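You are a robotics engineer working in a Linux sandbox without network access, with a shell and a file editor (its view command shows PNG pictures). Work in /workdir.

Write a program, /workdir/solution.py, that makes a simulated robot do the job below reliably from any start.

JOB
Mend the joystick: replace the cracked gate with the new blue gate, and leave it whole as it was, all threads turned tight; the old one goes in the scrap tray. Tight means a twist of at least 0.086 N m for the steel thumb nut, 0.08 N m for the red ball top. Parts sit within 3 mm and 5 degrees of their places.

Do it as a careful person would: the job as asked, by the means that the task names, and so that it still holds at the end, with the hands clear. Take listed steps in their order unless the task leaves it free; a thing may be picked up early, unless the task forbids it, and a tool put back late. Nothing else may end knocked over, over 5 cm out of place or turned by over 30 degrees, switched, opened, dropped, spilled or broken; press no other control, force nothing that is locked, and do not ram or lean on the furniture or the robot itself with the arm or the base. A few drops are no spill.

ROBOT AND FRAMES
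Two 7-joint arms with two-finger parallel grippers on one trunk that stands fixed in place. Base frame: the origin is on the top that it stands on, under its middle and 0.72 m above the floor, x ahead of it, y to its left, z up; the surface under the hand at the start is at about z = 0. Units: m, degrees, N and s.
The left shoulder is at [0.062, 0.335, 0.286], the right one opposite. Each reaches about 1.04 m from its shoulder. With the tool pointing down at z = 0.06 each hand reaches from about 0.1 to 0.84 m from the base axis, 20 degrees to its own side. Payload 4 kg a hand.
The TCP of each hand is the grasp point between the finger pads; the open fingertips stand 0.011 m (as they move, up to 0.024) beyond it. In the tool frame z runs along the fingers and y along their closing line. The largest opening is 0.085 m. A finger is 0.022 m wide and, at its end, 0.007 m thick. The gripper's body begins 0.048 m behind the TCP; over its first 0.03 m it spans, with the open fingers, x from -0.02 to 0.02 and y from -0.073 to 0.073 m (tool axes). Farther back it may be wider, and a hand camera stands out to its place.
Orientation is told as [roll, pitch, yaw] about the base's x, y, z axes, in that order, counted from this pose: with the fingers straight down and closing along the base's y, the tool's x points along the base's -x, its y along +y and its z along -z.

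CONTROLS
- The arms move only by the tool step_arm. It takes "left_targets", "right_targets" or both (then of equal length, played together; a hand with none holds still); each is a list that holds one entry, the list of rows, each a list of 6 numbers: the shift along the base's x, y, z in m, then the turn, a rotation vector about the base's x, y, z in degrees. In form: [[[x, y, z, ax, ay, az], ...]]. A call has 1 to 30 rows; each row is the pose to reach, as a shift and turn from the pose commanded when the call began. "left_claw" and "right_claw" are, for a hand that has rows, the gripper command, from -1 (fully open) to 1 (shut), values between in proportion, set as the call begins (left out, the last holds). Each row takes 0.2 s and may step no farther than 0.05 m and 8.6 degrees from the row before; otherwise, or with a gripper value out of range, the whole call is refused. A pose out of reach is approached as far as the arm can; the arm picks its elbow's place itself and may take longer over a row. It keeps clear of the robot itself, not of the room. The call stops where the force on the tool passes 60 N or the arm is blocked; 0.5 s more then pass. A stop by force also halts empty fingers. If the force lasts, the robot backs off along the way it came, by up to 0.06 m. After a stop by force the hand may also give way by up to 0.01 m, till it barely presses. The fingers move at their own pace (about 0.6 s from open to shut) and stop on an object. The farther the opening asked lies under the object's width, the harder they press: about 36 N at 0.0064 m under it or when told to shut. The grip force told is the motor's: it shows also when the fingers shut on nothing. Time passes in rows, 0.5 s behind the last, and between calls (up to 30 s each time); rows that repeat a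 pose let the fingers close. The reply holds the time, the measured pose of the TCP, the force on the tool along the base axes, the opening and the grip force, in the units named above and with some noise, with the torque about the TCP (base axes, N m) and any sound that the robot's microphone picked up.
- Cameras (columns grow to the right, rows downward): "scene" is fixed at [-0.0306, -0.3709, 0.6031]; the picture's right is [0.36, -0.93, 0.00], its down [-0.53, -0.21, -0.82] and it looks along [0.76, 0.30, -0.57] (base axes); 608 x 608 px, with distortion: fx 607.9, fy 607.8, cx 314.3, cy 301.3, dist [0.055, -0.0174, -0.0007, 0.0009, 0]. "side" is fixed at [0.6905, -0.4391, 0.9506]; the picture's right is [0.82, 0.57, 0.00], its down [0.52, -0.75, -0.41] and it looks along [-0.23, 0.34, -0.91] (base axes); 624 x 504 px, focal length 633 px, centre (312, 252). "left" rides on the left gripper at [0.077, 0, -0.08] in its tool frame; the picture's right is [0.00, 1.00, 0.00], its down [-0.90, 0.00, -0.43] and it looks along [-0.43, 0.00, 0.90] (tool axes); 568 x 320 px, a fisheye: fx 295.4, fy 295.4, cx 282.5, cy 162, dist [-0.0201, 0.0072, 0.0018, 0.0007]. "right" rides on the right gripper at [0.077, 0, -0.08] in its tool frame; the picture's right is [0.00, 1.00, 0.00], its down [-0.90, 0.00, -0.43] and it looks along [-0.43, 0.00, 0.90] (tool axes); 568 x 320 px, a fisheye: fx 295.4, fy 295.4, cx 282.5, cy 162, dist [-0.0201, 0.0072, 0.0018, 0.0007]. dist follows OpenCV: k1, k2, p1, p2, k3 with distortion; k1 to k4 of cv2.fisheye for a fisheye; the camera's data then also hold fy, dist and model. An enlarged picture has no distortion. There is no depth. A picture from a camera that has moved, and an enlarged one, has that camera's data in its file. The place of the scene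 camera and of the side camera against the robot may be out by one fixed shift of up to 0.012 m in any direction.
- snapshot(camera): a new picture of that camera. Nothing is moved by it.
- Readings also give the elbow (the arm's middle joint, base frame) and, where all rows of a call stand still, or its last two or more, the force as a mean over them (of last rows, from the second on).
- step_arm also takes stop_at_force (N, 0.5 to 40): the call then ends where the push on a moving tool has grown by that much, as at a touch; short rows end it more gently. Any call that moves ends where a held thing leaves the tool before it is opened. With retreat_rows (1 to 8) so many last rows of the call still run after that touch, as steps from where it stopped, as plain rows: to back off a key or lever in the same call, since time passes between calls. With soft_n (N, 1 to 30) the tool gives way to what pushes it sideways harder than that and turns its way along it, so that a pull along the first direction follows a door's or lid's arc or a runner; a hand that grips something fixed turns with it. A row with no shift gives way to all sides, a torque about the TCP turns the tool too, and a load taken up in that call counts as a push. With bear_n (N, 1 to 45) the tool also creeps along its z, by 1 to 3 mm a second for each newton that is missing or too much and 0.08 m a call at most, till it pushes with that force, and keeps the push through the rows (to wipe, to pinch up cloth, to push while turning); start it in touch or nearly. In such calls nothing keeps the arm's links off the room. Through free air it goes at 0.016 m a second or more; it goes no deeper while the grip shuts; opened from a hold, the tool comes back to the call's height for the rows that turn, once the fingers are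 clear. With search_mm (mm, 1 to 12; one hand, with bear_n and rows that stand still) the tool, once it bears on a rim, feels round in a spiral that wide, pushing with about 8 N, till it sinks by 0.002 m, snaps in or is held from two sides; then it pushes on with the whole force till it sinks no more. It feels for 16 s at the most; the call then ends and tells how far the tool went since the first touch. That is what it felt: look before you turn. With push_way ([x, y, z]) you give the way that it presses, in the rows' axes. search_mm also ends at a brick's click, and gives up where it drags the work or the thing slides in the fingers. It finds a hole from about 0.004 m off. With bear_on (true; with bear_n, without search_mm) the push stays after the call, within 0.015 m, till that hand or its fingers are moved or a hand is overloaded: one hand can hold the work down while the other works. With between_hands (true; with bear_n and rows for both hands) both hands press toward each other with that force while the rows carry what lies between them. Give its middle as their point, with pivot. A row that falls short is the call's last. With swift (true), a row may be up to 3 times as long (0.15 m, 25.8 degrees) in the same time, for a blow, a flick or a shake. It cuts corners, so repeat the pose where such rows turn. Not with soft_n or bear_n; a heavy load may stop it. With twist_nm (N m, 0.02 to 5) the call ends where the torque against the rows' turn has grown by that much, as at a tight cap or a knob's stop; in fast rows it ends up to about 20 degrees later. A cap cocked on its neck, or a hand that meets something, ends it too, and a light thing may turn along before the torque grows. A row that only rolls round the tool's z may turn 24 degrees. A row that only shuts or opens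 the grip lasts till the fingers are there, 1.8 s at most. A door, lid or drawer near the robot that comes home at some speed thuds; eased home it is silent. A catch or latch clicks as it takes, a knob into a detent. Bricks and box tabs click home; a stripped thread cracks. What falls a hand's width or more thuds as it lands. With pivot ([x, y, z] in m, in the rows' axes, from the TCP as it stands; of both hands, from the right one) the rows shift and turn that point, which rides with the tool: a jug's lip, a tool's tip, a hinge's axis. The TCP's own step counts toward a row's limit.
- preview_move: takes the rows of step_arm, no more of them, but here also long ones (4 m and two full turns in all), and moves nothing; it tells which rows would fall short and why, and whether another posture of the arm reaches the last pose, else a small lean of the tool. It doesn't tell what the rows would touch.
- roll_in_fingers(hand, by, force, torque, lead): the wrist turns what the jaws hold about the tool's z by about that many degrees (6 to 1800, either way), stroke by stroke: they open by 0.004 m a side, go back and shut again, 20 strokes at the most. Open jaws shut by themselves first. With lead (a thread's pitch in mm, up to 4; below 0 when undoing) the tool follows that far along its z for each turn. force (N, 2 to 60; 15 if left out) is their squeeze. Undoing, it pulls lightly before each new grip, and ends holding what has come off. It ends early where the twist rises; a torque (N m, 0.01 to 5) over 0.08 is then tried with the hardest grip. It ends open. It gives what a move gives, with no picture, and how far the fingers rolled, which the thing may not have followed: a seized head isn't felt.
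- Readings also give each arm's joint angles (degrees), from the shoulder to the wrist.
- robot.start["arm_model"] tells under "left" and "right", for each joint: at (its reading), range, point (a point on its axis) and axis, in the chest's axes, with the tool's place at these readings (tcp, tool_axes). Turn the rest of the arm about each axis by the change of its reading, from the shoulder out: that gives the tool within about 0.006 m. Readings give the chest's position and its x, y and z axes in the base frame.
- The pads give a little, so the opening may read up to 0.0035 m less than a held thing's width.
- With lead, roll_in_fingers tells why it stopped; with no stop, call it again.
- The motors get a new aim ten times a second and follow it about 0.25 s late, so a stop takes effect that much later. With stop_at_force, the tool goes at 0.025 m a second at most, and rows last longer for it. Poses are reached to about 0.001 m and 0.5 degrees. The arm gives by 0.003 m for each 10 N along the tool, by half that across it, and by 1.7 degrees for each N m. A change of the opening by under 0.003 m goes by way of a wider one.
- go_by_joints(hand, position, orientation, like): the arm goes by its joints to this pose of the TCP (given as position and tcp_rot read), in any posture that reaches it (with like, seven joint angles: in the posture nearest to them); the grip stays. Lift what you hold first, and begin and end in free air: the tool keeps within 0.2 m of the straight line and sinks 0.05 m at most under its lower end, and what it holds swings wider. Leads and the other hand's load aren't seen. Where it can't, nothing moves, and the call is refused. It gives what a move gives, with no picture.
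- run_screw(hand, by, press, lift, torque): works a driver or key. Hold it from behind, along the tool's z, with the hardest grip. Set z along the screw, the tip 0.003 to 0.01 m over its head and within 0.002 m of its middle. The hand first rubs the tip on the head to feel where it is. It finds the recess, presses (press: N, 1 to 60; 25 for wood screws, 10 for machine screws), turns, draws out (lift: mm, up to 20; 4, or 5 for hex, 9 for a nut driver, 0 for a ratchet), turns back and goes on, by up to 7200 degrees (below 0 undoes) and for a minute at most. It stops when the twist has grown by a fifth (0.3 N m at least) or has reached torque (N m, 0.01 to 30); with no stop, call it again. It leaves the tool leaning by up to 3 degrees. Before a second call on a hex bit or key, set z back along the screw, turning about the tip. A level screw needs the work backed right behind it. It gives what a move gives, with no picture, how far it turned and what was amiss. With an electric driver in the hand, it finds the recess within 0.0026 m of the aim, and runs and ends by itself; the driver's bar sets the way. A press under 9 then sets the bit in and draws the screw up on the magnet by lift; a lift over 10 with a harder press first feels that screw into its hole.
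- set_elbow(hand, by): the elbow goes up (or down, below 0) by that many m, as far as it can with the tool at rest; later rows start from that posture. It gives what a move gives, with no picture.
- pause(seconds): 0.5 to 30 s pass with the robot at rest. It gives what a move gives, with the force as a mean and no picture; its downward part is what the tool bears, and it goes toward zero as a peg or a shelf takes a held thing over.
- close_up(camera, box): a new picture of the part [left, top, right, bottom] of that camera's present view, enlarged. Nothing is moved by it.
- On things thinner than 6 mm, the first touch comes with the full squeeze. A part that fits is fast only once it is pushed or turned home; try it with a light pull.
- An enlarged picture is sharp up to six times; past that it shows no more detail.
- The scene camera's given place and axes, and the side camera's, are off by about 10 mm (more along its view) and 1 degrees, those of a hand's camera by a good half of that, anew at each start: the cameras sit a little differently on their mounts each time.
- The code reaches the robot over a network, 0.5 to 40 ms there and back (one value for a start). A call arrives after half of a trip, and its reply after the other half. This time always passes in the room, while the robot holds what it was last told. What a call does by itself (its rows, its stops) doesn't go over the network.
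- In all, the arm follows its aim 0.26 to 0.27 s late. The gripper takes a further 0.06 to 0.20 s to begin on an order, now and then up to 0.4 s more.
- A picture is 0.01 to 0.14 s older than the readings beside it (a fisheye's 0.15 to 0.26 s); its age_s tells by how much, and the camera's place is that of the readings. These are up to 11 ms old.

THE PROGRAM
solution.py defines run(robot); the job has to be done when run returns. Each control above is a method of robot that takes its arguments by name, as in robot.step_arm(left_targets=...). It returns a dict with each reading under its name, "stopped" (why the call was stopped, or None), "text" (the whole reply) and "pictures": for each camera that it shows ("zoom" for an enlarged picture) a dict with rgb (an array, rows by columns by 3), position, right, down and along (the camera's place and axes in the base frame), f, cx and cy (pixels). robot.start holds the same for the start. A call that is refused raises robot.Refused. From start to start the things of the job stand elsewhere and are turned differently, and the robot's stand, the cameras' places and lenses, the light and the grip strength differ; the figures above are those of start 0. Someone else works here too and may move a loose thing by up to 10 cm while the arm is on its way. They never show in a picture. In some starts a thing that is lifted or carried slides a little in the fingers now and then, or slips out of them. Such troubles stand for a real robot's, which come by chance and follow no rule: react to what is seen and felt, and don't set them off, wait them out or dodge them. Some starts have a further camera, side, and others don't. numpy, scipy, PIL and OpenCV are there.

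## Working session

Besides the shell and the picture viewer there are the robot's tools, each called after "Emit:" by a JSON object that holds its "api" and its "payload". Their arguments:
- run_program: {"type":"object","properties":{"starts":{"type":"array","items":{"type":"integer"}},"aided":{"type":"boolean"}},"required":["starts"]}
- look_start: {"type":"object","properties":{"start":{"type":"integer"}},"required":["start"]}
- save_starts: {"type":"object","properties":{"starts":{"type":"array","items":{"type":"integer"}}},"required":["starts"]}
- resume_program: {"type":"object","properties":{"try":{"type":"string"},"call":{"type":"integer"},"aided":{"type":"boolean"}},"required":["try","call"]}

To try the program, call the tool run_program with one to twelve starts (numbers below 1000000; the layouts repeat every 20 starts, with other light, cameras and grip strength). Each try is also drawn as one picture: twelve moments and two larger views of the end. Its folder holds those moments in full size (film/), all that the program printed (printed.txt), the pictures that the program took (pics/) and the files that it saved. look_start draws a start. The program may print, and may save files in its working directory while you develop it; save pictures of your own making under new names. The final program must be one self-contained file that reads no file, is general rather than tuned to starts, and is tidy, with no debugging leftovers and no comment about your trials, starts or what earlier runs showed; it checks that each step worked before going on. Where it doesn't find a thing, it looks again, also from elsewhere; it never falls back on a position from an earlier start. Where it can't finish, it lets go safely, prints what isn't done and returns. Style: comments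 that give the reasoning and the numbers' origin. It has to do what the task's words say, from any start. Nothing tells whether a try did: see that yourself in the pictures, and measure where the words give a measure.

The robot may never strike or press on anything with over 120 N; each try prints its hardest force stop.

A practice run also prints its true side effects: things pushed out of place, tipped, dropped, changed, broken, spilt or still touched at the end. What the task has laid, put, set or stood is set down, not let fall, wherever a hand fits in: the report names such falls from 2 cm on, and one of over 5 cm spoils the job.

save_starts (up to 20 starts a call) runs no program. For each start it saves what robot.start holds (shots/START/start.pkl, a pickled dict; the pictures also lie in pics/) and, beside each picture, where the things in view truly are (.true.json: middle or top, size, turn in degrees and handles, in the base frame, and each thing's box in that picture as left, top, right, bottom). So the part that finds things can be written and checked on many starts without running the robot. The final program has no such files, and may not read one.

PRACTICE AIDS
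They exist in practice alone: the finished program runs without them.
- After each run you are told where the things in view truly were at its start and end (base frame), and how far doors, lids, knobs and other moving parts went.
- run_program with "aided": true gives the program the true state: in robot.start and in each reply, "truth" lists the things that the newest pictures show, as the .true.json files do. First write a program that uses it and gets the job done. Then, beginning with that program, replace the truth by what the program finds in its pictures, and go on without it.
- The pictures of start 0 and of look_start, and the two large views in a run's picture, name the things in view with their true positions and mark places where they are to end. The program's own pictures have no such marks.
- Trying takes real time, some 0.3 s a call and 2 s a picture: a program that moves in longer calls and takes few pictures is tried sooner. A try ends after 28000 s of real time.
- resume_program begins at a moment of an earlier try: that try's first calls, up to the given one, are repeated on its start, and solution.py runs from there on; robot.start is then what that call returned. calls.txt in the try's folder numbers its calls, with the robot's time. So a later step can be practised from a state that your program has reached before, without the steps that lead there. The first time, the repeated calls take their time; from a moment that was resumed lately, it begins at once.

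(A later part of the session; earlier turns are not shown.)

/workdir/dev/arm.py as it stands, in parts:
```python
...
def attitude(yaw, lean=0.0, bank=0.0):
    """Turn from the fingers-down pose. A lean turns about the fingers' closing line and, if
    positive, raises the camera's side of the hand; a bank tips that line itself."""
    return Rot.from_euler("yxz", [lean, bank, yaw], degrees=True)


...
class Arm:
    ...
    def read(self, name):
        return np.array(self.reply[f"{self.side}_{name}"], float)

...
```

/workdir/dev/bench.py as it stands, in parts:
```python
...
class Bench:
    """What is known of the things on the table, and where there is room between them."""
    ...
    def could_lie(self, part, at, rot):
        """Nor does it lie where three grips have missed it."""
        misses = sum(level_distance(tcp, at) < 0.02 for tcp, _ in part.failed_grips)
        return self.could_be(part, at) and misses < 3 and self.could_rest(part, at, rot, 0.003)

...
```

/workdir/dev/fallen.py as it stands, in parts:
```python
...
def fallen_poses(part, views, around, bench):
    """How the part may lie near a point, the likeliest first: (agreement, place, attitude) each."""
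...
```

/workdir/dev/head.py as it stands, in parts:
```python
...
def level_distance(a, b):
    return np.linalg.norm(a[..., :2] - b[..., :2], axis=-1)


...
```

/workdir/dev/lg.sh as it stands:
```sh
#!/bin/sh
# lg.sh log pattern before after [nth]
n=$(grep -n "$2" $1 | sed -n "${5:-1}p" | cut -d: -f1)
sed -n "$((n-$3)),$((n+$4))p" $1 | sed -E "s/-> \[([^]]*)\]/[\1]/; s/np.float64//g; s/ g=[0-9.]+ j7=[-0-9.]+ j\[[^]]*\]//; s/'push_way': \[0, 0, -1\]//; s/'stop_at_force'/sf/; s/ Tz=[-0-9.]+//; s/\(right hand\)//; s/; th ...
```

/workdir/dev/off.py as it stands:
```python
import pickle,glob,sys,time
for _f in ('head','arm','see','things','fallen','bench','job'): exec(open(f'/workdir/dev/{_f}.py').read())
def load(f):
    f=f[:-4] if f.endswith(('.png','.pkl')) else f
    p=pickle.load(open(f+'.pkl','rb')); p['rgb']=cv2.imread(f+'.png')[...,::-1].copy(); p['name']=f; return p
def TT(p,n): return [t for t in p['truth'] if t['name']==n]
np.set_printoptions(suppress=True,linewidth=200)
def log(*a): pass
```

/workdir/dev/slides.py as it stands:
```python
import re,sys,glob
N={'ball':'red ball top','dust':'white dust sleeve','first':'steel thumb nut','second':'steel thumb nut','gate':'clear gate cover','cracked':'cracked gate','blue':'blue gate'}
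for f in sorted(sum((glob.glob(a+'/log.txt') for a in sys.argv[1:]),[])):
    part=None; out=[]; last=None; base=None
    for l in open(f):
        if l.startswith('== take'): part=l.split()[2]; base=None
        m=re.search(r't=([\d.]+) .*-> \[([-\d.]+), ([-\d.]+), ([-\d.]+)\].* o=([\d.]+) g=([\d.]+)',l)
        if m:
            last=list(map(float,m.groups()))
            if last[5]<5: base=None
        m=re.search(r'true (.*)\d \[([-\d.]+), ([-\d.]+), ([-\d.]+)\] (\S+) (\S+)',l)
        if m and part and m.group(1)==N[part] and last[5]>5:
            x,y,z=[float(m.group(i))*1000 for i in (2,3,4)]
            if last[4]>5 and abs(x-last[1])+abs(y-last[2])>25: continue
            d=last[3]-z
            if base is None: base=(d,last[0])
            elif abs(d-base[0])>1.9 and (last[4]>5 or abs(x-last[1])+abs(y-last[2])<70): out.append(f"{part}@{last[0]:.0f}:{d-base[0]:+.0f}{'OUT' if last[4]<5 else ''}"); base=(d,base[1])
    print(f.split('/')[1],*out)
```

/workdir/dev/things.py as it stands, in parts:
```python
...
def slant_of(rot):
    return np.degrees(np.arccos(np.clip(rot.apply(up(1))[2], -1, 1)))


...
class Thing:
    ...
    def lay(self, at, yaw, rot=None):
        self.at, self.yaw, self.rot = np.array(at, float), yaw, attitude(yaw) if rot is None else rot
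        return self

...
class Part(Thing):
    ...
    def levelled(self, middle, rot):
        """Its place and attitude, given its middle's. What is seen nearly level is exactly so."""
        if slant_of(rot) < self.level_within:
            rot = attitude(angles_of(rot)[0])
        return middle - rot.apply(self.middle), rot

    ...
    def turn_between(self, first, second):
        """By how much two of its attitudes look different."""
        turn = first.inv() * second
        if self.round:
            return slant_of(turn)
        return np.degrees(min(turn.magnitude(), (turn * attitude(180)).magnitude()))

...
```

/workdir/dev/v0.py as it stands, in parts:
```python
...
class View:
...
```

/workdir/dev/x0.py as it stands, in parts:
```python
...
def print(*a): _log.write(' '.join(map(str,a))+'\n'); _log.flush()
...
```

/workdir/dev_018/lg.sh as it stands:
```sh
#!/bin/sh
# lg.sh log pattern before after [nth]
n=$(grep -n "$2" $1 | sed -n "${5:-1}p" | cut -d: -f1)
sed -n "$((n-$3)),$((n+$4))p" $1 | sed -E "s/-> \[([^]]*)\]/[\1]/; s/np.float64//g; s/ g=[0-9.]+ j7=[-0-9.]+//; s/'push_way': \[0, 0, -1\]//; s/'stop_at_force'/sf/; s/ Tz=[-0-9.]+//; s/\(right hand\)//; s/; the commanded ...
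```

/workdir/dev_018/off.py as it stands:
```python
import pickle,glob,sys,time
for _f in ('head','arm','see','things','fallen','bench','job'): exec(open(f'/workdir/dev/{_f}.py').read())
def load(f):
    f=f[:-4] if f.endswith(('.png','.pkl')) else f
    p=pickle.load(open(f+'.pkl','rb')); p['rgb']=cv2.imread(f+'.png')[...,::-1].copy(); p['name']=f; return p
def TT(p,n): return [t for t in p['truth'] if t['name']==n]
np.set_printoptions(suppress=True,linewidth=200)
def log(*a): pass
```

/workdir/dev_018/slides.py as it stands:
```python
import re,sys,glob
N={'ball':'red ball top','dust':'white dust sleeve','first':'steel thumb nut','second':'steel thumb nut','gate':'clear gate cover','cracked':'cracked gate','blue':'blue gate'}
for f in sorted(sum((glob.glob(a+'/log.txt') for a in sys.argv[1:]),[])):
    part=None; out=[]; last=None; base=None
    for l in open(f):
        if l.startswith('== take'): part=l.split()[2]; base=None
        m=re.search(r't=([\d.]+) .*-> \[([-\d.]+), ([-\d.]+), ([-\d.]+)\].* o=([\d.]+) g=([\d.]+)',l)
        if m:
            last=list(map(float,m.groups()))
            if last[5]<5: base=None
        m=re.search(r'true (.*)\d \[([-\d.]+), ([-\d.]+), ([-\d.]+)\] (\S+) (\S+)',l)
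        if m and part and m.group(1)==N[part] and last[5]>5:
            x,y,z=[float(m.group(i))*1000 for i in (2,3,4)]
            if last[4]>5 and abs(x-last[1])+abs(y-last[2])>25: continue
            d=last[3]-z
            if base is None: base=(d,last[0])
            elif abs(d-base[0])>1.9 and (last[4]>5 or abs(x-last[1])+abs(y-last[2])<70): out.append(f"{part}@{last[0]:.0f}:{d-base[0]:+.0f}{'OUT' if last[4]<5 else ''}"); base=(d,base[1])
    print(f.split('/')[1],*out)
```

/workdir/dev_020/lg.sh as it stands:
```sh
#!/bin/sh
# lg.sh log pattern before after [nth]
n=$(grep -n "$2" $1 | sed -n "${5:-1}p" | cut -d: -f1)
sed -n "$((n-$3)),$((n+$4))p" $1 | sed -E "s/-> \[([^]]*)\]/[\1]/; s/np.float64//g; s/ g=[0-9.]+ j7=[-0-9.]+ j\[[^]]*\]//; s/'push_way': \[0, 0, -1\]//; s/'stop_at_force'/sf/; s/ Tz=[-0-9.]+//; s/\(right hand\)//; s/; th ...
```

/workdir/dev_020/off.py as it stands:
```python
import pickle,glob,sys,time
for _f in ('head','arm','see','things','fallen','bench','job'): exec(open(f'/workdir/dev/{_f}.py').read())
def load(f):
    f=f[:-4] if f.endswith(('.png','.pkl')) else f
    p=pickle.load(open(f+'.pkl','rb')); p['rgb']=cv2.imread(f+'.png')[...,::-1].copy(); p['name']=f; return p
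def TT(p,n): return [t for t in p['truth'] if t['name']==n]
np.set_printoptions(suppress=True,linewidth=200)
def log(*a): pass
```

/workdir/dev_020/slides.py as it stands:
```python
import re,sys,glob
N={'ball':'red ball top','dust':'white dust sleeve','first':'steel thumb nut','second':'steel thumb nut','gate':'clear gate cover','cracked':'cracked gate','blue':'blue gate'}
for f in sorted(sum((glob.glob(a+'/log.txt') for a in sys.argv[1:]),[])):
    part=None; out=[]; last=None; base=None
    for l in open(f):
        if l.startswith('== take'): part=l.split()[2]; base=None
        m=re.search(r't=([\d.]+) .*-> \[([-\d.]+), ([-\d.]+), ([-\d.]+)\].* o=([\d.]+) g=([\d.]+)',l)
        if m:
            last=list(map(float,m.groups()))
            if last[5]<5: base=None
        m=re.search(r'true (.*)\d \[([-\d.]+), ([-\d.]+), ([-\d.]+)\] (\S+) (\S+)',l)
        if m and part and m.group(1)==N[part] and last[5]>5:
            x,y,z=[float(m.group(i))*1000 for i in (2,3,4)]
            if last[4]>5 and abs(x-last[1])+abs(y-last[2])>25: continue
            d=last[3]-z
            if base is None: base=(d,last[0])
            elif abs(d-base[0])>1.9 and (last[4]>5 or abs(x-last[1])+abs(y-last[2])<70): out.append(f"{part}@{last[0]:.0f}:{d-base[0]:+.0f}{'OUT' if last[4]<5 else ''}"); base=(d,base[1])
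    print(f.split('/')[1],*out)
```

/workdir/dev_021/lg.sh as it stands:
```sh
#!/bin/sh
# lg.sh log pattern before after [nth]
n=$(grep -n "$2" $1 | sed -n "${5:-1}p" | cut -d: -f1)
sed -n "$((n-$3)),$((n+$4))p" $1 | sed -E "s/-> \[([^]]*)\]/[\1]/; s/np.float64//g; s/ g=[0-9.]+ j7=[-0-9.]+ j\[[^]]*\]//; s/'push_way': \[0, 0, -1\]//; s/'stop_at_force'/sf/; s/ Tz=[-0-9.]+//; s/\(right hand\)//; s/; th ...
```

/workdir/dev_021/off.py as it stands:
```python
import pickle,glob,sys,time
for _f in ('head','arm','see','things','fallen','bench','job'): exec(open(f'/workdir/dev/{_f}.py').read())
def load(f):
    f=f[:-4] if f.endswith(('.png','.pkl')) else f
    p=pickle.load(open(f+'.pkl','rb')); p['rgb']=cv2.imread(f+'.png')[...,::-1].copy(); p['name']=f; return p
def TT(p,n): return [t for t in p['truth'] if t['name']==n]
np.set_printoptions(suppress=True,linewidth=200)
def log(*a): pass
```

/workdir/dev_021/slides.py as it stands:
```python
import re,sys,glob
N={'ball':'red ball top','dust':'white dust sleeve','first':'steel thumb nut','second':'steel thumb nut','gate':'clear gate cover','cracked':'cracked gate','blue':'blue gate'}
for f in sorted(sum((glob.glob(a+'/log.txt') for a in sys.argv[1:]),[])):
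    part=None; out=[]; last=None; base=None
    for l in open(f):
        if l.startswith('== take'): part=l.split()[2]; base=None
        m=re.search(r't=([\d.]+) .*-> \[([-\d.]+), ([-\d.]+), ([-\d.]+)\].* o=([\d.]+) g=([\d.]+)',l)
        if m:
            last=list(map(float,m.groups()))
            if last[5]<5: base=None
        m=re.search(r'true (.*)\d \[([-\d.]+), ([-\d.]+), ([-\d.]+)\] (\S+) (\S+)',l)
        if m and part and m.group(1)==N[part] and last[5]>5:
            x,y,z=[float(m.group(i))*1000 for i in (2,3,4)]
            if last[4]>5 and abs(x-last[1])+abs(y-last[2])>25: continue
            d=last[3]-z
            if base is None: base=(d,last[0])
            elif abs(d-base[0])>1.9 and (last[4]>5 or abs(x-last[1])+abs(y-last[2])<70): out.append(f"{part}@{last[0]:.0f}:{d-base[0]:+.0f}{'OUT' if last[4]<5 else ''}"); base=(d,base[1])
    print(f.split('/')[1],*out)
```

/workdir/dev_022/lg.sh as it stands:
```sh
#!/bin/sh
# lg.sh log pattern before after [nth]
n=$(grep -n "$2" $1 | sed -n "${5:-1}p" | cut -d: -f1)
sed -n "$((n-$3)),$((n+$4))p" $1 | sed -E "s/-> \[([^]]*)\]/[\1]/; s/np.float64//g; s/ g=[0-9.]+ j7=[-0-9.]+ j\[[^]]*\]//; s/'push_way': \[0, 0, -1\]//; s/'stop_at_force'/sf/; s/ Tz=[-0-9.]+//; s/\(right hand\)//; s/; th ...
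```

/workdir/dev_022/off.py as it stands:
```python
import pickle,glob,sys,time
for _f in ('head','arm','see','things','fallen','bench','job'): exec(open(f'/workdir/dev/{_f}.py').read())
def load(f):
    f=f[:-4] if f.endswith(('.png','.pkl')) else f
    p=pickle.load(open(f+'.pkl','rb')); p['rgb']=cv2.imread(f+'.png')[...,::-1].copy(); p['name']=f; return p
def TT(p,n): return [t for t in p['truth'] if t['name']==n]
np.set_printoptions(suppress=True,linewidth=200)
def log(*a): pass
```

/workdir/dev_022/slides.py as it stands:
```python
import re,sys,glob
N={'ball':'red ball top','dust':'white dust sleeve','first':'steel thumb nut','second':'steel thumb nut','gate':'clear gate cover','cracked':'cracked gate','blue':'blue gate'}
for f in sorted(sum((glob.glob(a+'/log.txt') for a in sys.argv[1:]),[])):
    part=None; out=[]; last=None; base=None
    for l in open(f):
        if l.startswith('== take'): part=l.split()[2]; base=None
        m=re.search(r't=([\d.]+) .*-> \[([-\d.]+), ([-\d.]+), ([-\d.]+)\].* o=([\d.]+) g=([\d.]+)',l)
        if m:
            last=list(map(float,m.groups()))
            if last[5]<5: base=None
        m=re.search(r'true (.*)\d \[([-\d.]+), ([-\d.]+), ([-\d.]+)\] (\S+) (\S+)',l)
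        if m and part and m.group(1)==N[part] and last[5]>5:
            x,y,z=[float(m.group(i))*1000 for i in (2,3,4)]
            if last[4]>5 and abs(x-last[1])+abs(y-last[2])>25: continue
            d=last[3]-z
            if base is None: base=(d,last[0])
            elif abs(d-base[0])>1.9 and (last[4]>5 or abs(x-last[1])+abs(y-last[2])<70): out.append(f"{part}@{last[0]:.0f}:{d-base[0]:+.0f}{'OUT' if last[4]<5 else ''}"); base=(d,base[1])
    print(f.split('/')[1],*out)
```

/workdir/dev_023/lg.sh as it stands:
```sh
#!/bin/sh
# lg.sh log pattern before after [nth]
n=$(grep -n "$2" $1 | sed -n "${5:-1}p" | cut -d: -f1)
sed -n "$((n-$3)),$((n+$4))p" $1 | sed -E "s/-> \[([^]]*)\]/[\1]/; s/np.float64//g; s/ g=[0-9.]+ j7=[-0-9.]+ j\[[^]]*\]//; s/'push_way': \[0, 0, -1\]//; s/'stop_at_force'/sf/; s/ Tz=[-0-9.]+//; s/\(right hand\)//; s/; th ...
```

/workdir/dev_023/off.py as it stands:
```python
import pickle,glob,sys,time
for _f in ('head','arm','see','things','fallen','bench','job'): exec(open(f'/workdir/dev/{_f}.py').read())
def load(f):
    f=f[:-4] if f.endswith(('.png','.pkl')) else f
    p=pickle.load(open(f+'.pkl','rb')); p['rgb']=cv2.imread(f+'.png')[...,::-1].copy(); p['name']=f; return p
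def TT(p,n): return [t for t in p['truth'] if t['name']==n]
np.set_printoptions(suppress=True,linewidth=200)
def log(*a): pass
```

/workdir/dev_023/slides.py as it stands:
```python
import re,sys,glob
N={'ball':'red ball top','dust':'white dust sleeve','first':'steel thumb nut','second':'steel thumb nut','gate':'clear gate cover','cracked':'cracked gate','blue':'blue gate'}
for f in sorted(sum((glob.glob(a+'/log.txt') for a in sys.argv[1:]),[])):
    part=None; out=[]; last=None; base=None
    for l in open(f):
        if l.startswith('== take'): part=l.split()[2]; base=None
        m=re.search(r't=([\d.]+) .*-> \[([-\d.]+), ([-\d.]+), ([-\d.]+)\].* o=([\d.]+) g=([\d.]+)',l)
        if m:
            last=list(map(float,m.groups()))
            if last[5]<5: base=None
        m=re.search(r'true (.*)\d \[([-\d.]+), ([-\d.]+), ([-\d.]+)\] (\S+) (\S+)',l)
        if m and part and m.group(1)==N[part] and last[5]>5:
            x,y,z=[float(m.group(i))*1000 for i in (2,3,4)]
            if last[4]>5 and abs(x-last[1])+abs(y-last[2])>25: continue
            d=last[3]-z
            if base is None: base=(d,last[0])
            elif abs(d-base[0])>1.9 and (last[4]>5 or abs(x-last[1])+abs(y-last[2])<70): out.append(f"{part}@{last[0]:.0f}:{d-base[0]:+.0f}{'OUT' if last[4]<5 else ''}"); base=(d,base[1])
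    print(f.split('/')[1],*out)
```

```bash
cd /workdir && sed -i 's/==N\[part\]/==N.get(part)/' dev/slides.py && python3 dev/slides.py 'runs/00[4-9]_*' 'runs/01[0-7]_*' 'runs/023_*' 'runs/025_*' 'runs/027_*' | awk 'NF>1' | cut -c1-260
```

```text
014_start102 first@318:+37OUT
014_start114 second@450:-2 gate@486:+128OUT
015_start128 second@438:+9OUT
015_start133 cracked@517:+3
015_start134 first@314:-2 blue@596:+70OUT
015_start138 cracked@536:+8 cracked@540:+38OUT
016_start144 second@512:+17OUT
016_start153 gate@850:+31
023_start234 first@321:+5
023_start241 second@738:-3
023_start243 cracked@537:+58OUT cracked@690:+12OUT
023_start248 second@694:+45OUT first@906:+33OUT
025_start315 gate@463:+53OUT
025_start322 gate@490:+24OUT
027_start260 gate@500:-3OUT gate@502:+17OUT gate@526:-16OUT gate@527:+18OUT gate@760:+10
027_start262 gate@510:+15OUT gate@530:-16OUT gate@664:+6 gate@908:+7OUT
027_start263 second@445:-4 gate@539:+16OUT gate@812:-3
027_start265 gate@504:+18OUT
027_start267 gate@503:+19OUT gate@521:-19OUT gate@522:+17OUT gate@752:+3
027_start270 gate@511:+14OUT gate@534:-14OUT gate@535:+16OUT gate@1188:+42OUT gate@1382:+42OUT gate@1389:-42OUT gate@1414:+42OUT gate@1421:-42OUT gate@1446:+42OUT gate@1453:-42OUT gate@1479:+42OUT gate@1485:-42OUT gate@1511:+42OUT gate@1518:-42OUT gate@1543:+4
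027_start272 gate@478:+43OUT gate@632:+16OUT gate@655:-16OUT gate@657:+18OUT gate@807:+54OUT gate@942:+71OUT gate@1037:+4 gate@1087:+26OUT
027_start274 gate@508:+16OUT gate@529:-14OUT gate@530:+18OUT gate@838:+3
027_start315 gate@467:+43OUT gate@520:+2 gate@603:+15OUT gate@618:-15OUT gate@663:+50OUT gate@762:+26OUT gate@763:+50OUT
027_start318 gate@514:+13OUT gate@538:-13OUT gate@568:+57OUT gate@940:+4OUT gate@994:+3 gate@1117:+58OUT gate@1240:+2
```

```bash
cd /workdir && W=220 sh dev/lg.sh runs/027_start265/log.txt "DRAG" 6 40 1; cat runs/027_start265/printed.txt; echo; W=220 sh dev/lg.sh runs/027_start260/log.txt "held back" 8 4 1
```

```text
  t=481.9 1x[0.0, 0.0, 0.0] w67.0  [576.0, -300.4, 28.5] [0.3, 0.2, -87.9] F=[-0.14, 0.17, 0.09] o=66.8 
  t=483.4 5x[0.0, 0.0, 20.0]  {sf: 6} [575.7, -301.0, 47.7] [0.3, 0.2, -87.9] F=[0.3, 0.4, 0.8] o=66.8 
  t=484.7 3x[0.0, 0.0, 106.4]   [575.6, -300.9, 153.6] [0.4, 0.2, -87.9] F=[0.3, -0.1, 0.1] o=66.8 
  t=485.4 1x[-2.4, 31.2, 0.0]/2   [572.0, -269.7, 154.5] [0.3, 0.1, -86.6] F=[-0.3, -0.4, 0.2] o=66.8 
  pic p022_close_views_
SEARCH gate cover [(0.86, [576.5, -301.7, 7.0], 1.9), (0.29, [495.3, -312.0, 14.4], -88.3), (0.18, [595.8, -303.3, 11.0], -26.8)]
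DRAG gate cover [ 0.01732051 -0.01        0.        ] [-177.   30.    0.]
  t=490.9 17x[1.9, -32.1, 0.5]/94 w0.0  [575.6, -301.8, 154.7] [0.5, 30.3, -176.5] F=[-0.2, 0.1, 0.9] o=0.2 
  t=496.6 25x[0.0, 0.0, -123.5]  {sf: 3} [576.0, -302.2, 34.8] [0.7, 30.2, -176.3] F=[-0.1, 0.0, 0.2] o=0.2 stopped in row 25 FORCE
  t=503.1 30x[17.3, -10.0, 0.0]  {'bear_n': 6, } [592.4, -309.3, 35.6] [0.6, 30.3, -176.2] F=[-3.8, 1.7, 6.9] o=0.2 
        true clear gate cover1 [0.591, -0.307, 0.01] 1.0 0
        true steel thumb nut1 [0.493, -0.324, 0.013] 19.0 0
        true cracked gate1 [0.588, -0.154, 0.042] -1.0 0
  t=504.4 4x[0.0, 0.0, 20.0]  {sf: 6} [593.0, -311.1, 53.8] [0.7, 30.2, -176.3] F=[0.1, 0.1, -0.2] o=0.2 
        true clear gate cover1 [0.591, -0.308, 0.01] 1.0 0
  t=505.7 3x[0.0, 0.0, 99.4]   [594.0, -311.3, 153.7] [0.7, 30.3, -176.2] F=[-0.3, -0.1, -0.9] o=0.2 
  t=509.6 17x[-16.5, 41.7, 0.0]/94   [577.4, -268.9, 151.6] [0.5, 0.2, -86.3] F=[0.2, 0.2, -0.7] o=0.2 
  pic p023_close_views_
SEARCH gate cover [(0.4, [591.7, -310.4, 8.7], 1.3), (0.27, [591.0, -337.9, 14.2], -0.5), (0.27, [565.3, -280.6, 15.6], -88.7)]
  t=511.8 1x[13.2, -10.3, 3.1]/1   [590.8, -280.1, 155.8] [0.4, 0.2, -87.4] F=[-0.2, -0.4, 0.2] o=0.2 
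  pic p024_close_views_
SEARCH gate cover [(0.43, [566.6, -280.4, 12.4], -88.2), (0.33, [591.6, -293.4, 7.5], 0.7), (0.32, [592.0, -309.9, 5.4], 1.4)]
  t=515.1 7x[9.2, 114.8, 223.0]/20 w85.3  [597.6, -163.2, 379.2] [0.6, 20.1, -89.4] F=[0.6, 0.1, -0.3] o=85.2 
  pic p025_surveys_
SEARCH gate cover [(0.71, [587.4, -155.7, 28.1], -1.6), (0.71, [587.3, -155.7, 28.1], -1.6), (0.62, [591.0, -307.1, 7.0], 0.7)]
  t=520.6 6x[-18.6, 29.3, -223.4]/27   [579.7, -135.3, 154.2] [0.6, 0.0, -71.1] F=[0.0, -0.5, 0.5] o=85.2 
  pic p026_close_views_
SEARCH gate cover [(0.55, [591.5, -162.8, 25.7], -1.6), (0.33, [606.5, -146.4, 45.4], -3.6), (0.28, [576.7, -164.6, 55.2], 88.2)]
  t=523.9 6x[19.6, -34.7, 225.2]/27   [599.9, -170.9, 381.6] [0.9, 20.1, -89.3] F=[-0.6, 0.3, -0.2] o=85.2 
drag [ 17. -10.   0.] [ 15. 139.  19.] -2
FAILED there is no way to get at the gate cover

SWIVEL [] []
DRAG gate cover [0.06901347 0.01171071 0.        ] [-167.    0.    0.]
  t=951.0 8x[11.4, -24.1, -60.0]/39 w0.0  [602.3, -199.9, 154.9] [0.0, -0.4, -166.7] F=[-0.1, 0.2, 0.5] o=0.0 
  t=953.5 9x[0.0, 0.0, -44.2]  {sf: 3} [600.7, -200.7, 115.4] [0.1, -0.3, -166.5] F=[0.5, -0.4, 1.0] o=0.0 stopped in row 9 FORCE
        true cracked gate1 [0.594, -0.16, 0.042] 1.0 0
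  t=960.1 30x[69.0, 11.7, 0.0]  {'bear_n': 6, } [665.8, -189.7, 75.0] [0.1, -1.0, -166.3] F=[-12.9, -3.0, 9.4] o=0.0 
        true clear gate cover1 [0.623, -0.168, 0.065] -5.0 42
  t=961.4 5x[0.0, 0.0, 20.0]  {sf: 6} [668.5, -189.5, 80.9] [0.0, -0.8, -166.4] F=[0.3, 0.6, 7.7] o=0.0 stopped in row 4 FORCE
!! TROUBLE the hand is held back
  t=963.0 1x[0.0, 0.0, 0.0] w9.0  [668.6, -189.6, 81.4] [0.0, -0.7, -166.5] F=[0.21, -0.4, 0.88] o=9.8 
  t=964.5 5x[0.0, 0.0, 20.0]  {sf: 6} [667.5, -191.8, 97.1] [0.4, -1.0, -166.5] F=[-0.6, 0.5, -0.2] o=9.8 
        true white dust sleeve1 [0.7, -0.27, 0.021] 5.0 0
  t=965.4 2x[0.0, 0.0, 54.1]   [666.2, -190.7, 147.9] [0.4, -1.0, -166.5] F=[-0.1, -0.4, 0.6] o=9.8 
```

```bash
cd /workdir && cat dev/t15.py; ls runs/027_start260 | head -80 | tr '\n' ' '; for s in 262 263 274 318; do echo "#### $s"; grep -E "INJECT|TROUBLE|PINCH|DRAG|TRUEPOSE" runs/027_start$s/log.txt | sed 's/np.float64//g' | grep -v " 0.01\] " | cut -c1-170; done
```

```text
__name__='x'; exec(open('dev/t9.py').read())
def log(*a):
    if a[0]=='BORE': print('    ',*a)
import os; SAY=float(os.environ.get('SAY',3)); SZ=float(os.environ.get('SZ',0.75))
D=pickle.load(open('dev/falls.pkl','rb'))
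def bench(c):
    P=[load(f) for f in c['pics']]; views=[View(p,p['mount']) for p in P]; T=c['T']
    j=layout(int(c['run'].split('start')[1])%20); j.set_case(P[0]['case'])
    part=[p for p in j.parts if p.name==c['name']][0]
    steel=[k for k in T if k.startswith('steel') and k!=c['key']]
    for p in j.parts:
        if p is part: p.on_stack=False; p.astray=True; p.at=c['point'].copy(); continue
        key={'ball':'red ball','dust':'white dust','gate':'clear','cracked':'cracked','blue':'blue'}.get(p.name.split()[0])
        k=steel.pop() if key is None and steel else next((k for k in T if key and k.startswith(key)),None)
        if k: p.lay(T[k][0]-up(p.size[2]/2),T[k][1] or 0); p.on_stack=j.is_seated(p)
    return j,part,views
sel=sys.argv[1] if len(sys.argv)>1 else 'brp'
for i,c in enumerate(D):
    k=c['name'].split()[0]
    if ('b' if k=='ball' else 'r' if k in('dust','first','second') else 'p') not in sel and str(i) not in sel.split(','): continue
    j,part,views=bench(c); tc,ty,tilt=c['T'][c['key']]
    t0=time.time(); res=fallen_poses(part,views,c['point'],j); t1=time.time()
    mid=lambda at,r: at+r.apply(part.middle)
    print(i,c['run'][-3:],k,'true t%d z%.0f'%(tilt,tc[2]*1000),'%.1fs'%(t1-t0),'|'.join(f" {s:.2f} z{mid(m,r)[2]*1000:.1f} e{np.linalg.norm(mid(m,r)-tc)*1000:.1f} t{np.degrees(np.arccos(r.apply(up(1))[2])):.0f} {j.could_lie(part,m,r):d} " for s,m,r in res[:4]))
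    res=[r for r in res if j.could_lie(part,*r[1:])]
    if res:
        part.lay_as_seen(views,*res[0][1:],j.floor(part,res[0][1])); t0=time.time()
        g=j.usual_grips(part); pin=None if g else j.open_pinch(part)
        print('      case',np.round(local(j.case,part.at+part.rot.apply(part.middle))*1000),'z%.1f'%((part.at+part.rot.apply(part.middle))[2]*1000),'tilt %.0f'%np.degrees(np.arccos(part.rot.apply(up(1))[2])),'seated',j.is_seated(part),'usual',len(g),'pinch',pin and (np.round(pin[1]).tolist(),round(pin[2]),pin[3]),'' if g or pin else ('drag',j.way_out(part)),'%.1fs'%(time.time()-t0))
calls.txt fall032.pk fall035.pk fall042.pk fall046.pk fall049.pk fall056.pk fall059.pk fall066.pk fall070.pk fall074.pk film film.png log.txt p001_surveys_.pkl p001_surveys_.png p002_calibrate_.pkl p002_calibrate_.png p003_calibrate_.pkl p003_calibrate_.png p004_calibrate_.pkl p004_calibrate_.png p005_calibrate_.pkl p005_calibrate_.png p006_calibrate_.pkl p006_calibrate_.png p007_calibrate_.pkl p007_calibrate_.png p008_surveys_.pkl p008_surveys_.png p009_surveys_.pkl p009_surveys_.png p010_surveys_.pkl p010_surveys_.png p011_surveys_.pkl p011_surveys_.png p012_check_case_.pkl p012_check_case_.png p013_measure_grasp_ball.pkl p013_measure_grasp_ball.png p014_check_case_.pkl p014_check_case_.png p015_measure_grasp_dust.pkl p015_measure_grasp_dust.png p016_check_case_.pkl p016_check_case_.png p017_measure_grasp_first.pkl p017_measure_grasp_first.png p018_check_case_.pkl p018_check_case_.png p019_measure_grasp_second.pkl p019_measure_grasp_second.png p020_check_case_.pkl p020_check_case_.png p021_measure_grasp_gate.pkl p021_measure_grasp_gate.png p022_close_views_.pkl p022_close_views_.png p023_close_views_.pkl p023_close_views_.png p024_close_views_.pkl p024_close_views_.png p025_close_views_.pkl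 p025_close_views_.png p026_measure_grasp_gate.pkl p026_measure_grasp_gate.png p027_close_views_.pkl p027_close_views_.png p028_close_views_.pkl p028_close_views_.png p029_close_views_.pkl p029_close_views_.png p030_close_views_.pkl p030_close_views_.png p031_close_views_.pkl p031_close_views_.png p032_close_views_.pkl p032_close_views_.png p033_close_views_.pkl p033_close_views_.png #### 262
DRAG gate cover [-2.0000000e-02  2.4492936e-18  0.0000000e+00] [-131.   30.    0.]
DRAG gate cover [ 2.0000000e-02 -2.4492936e-18 -0.0000000e+00] [-131.   30.    0.]
INJECT [ 7. -2.]
TRUEPOSE [0.608, -0.195, 0.054] -62.0 0 fit 0.70 [ 607.5 -195.3   54.5] t1 case [-1. -4.]
INJECT [ -1. -20.]
TRUEPOSE [0.611, -0.226, 0.078] 0.0 28 fit 0.57 [ 610.6 -225.6   79. ] t28 case [  3. -34.]
PINCH gate cover [ 610.9 -240.4   93.2] [-90.  15.  -1.] -13 0.058
INJECT [ -4. -16.]
TRUEPOSE [0.594, -0.368, 0.008] -57.0 8 fit 0.25 [ 594.5 -368.2    9.5] t1 case [  -9. -177.]
!! TROUBLE the fingers did not close on the gate cover
PINCH gate cover [ 608.2 -390.3   25. ] [-146.  -15.    0.] -15 0.058
INJECT [-10.  13.]
TRUEPOSE [0.581, -0.183, 0.058] -2.0 41 fit 0.56 [ 581.5 -183.2   58.4] t41 case [-27.   7.]
DRAG gate cover [-0.06998813  0.00128917  0.        ] [-75.  20.   0.]
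TRUEPOSE [0.551, -0.183, 0.054] 178.0 180 fit 0.66 [ 551.3 -183.    54.1] t2 case [-58.   6.]
PINCH gate cover [ 552.1 -162.    70.5] [-92.   0.   0.] 0 0.058
#### 263
DRAG gate cover [0.02 0.   0.  ] [-155.   30.    0.]
DRAG gate cover [-0.02 -0.   -0.  ] [-156.   30.    0.]
INJECT [12. 10.]
TRUEPOSE [0.569, -0.229, 0.08] -50.0 48 fit 0.46 [ 569.6 -229.8   79.9] t44 case [11. 17.]
PINCH gate cover [ 557.1 -222.6   97. ] [-141.  -25.   38.] -1 0.058
!! TROUBLE the fingers did not close on the gate cover
TRUEPOSE [0.564, -0.226, 0.074] -56.0 61 fit 0.61 [ 563.7 -226.2   74.2] t61 case [ 5. 21.]
DRAG gate cover [-0.0390225   0.05811406  0.        ] [-170.    0.    0.]
TRUEPOSE [0.547, -0.206, 0.054] 125.0 180 fit 0.61 [ 547.2 -205.9   54.7] t1 case [-10.  42.]
PINCH gate cover [ 554.7 -200.9   72.2] [-146.    0.    0.] 0 0.058
INJECT [  7. -18.]
TRUEPOSE [0.58, -0.278, 0.062] 132.0 171 fit 0.70 [ 579.7 -278.1   62.8] t10 case [ 16. -32.]
PINCH gate cover [ 568.9 -288.2   84.1] [-138.  -15.   -1.] -5 0.058
INJECT [ 0. -4.]
TRUEPOSE [0.561, -0.251, 0.065] 164.0 180 fit 0.74 [ 560.8 -251.3   65.5] t2 case [-0. -4.]
INJECT [ 6. -5.]
TRUEPOSE [0.557, -0.249, 0.052] 100.0 177 fit 0.67 [ 556.5 -249.5   52.3] t3 case [-4. -2.]
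PINCH gate cover [ 541.8 -252.2   67.5] [-170.    0.    0.] 0 0.058
#### 274
DRAG gate cover [-0.01732051 -0.01        0.        ] [-120.   30.    0.]
DRAG gate cover [ 0.01732051  0.01       -0.        ] [-120.   30.    0.]
INJECT [0. 2.]
TRUEPOSE [0.599, -0.21, 0.065] -6.0 0 fit 0.72 [ 598.4 -209.7   65.3] t1 case [-0.  2.]
INJECT [ 4. 11.]
TRUEPOSE [0.594, -0.177, 0.053] -96.0 4 fit 0.71 [ 593.5 -177.6   53.8] t3 case [-5. 34.]
PINCH gate cover [ 581.6 -176.3   71.3] [-6.  0.  0.] 0 0.058
INJECT [  4. -21.]
TRUEPOSE [0.606, -0.254, 0.054] 133.0 0 fit 0.61 [ 605.3 -253.8   54.7] t1 case [  6. -42.]
INJECT [20. -5.]
TRUEPOSE [0.63, -0.228, 0.061] 141.0 7 fit 0.63 [ 629.7 -228.2   60. ] t6 case [ 31. -16.]
PINCH gate cover [ 638.6 -217.6   77.2] [-129.    0.   -1.] 6 0.058
#### 318
DRAG gate cover [-2.0000000e-02  2.4492936e-18  0.0000000e+00] [-156.   30.    0.]
DRAG gate cover [ 2.0000000e-02 -2.4492936e-18 -0.0000000e+00] [-156.   30.    0.]
!! TROUBLE it slipped out of the fingers
INJECT [4. 6.]
TRUEPOSE [0.574, -0.24, 0.065] -17.0 21 fit 0.63 [ 573.4 -241.    65. ] t23 case [ 2. -5.]
PINCH gate cover [ 583.  -232.6   81.2] [-107.    0.  -23.] 4 0.058
INJECT [ -3. -12.]
TRUEPOSE [0.575, -0.253, 0.074] -85.0 55 fit 0.58 [ 574.1 -253.5   75.2] t56 case [  4. -17.]
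DRAG gate cover [-0.00175953 -0.06997788  0.        ] [-170.    0.    0.]
TRUEPOSE [0.572, -0.277, 0.054] 76.0 180 fit 0.57 [ 571.3 -277.9   54.6] t1 case [  5. -42.]
PINCH gate cover [ 582.9 -280.9   72.2] [166.   0.   0.] 0 0.058
!! TROUBLE it slipped out of the fingers
TRUEPOSE [0.543, -0.24, 0.058] 173.0 139 fit 0.44 [ 543.1 -240.3   59.4] t43 case [-28.  -8.]
DRAG gate cover [-0.06945717  0.00870065  0.        ] [-305.   20.    0.]
TRUEPOSE [0.515, -0.237, 0.054] -7.0 0 fit 0.65 [ 514.7 -237.7   54.1] t1 case [-57.  -9.]
PINCH gate cover [ 512.4 -255.5   70.5] [-97.   0.   0.] 0 0.058
INJECT [ 1. -7.]
TRUEPOSE [0.577, -0.233, 0.064] -29.0 23 fit 0.62 [ 576.  -233.3   64.5] t24 case [4. 3.]
PINCH gate cover [ 587.1 -227.2   80.8] [-119.    0.  -22.] 8 0.058
!! TROUBLE it slipped out of the fingers
INJECT [-1.  3.]
TRUEPOSE [0.57, -0.232, 0.065] -30.0 22 fit 0.63 [ 570.  -232.6   64.8] t22 case [-2.  3.]
PINCH gate cover [ 563.4 -231.6   81. ] [-120.    8.   21.] 0 0.058
```

```bash
cd /workdir && cat > dev/t29.py <<'E'
# the finder on the real falls of run 027: t29.py low|high|both part nparts [indices]
import sys; exec(open('dev/off.py').read())
def cases():
    out=[]
    for d in sorted(glob.glob('runs/027_*')):
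        prev=None
        for f in sorted(glob.glob(d+'/fall*.pk')):
            c=pickle.load(open(f,'rb')); n=c['n']
            pics=[glob.glob(d+'/p%03d_*.png'%k)[0] for k in range(n-5,n+1)]
            fresh=all('close_views' in p for p in pics) and (prev is None or n-prev>=6); prev=n
            c.update(run=d,low=pics[:3] if fresh else None,high=pics[3:])
            key=(d,tuple(np.round(np.array(c['t']['centre'])/0.012)),c['t']['tilt']//4)
            if c['t']['centre'][2]>0.012 and key not in [o['key'] for o in out]: c['key']=key; out.append(c)
    return out
def rebuild(c,pics):
    P=[load(f) for f in pics]; j=Bench(); j.case=P[0]['case']
    for t in [j.board,j.tray,*j.parts]:
        at,yaw,q,on,astray=P[0]['bench'][t.name]; t.lay(at,yaw,Rot.from_quat(q)); t.on_stack=on; t.astray=astray
    return j,[p for p in j.parts if p.name==c['name']][0],[View(p,p['mount']) for p in P]
C=cases()
if __name__=='__main__':
  sel=list(map(int,sys.argv[4].split(','))) if len(sys.argv)>4 else range(len(C))
  for i in list(sel)[int(sys.argv[2])::int(sys.argv[3])]:
    c=C[i]
    for kind in sys.argv[1].split(','):
        if not c[kind]: continue
        j,part,views=rebuild(c,c[kind]); t0=time.time(); res=fallen_poses(part,views,c['point'],j); R=Rot.from_quat(c['r'])
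        R=R if slant_of(R)<90 else R*attitude(0,180)
        mid=lambda at,r: at+r.apply(part.middle)
        ok=[r for r in res if j.could_lie(part,*r[1:])]
        f=lambda s,m,r: f" {s:.2f} e{np.linalg.norm(mid(m,r)-c['t']['centre'])*1000:.1f} a{part.turn_between(r,R):.0f} t{slant_of(r):.0f} "
        print(i,c['run'][-3:],kind,'t%d z%d d%d'%(slant_of(R),c['m'][2]*1000,level_distance(c['m'],c['point'])*1000),'lie%d'%j.could_lie(part,*part.levelled(c['m'],R)),'%.0fs'%(time.time()-t0),'|'.join(f(*r) for r in ok[:2]),' TOP',f(*res[0]) if res else '',flush=True)
E
mkdir -p dev/tmp; for k in 0 1; do OMP_NUM_THREADS=1 OPENBLAS_NUM_THREADS=1 nohup python3 dev/t29.py low,high $k 2 > dev/tmp/t29_$k.txt 2>&1 & done; sleep 45; cat dev/tmp/t29_*.txt
```

```text
0 260 low t31 z31 d108 lie1 29s  0.41 e152.9 a81 t50 | 0.28 e66.1 a133 t81   TOP  0.48 e126.1 a34 t6 
1 260 low t14 z65 d3 lie1 28s  0.67 e1.3 a0 t14 | 0.67 e1.4 a1 t14   TOP  0.67 e1.3 a0 t14 
```

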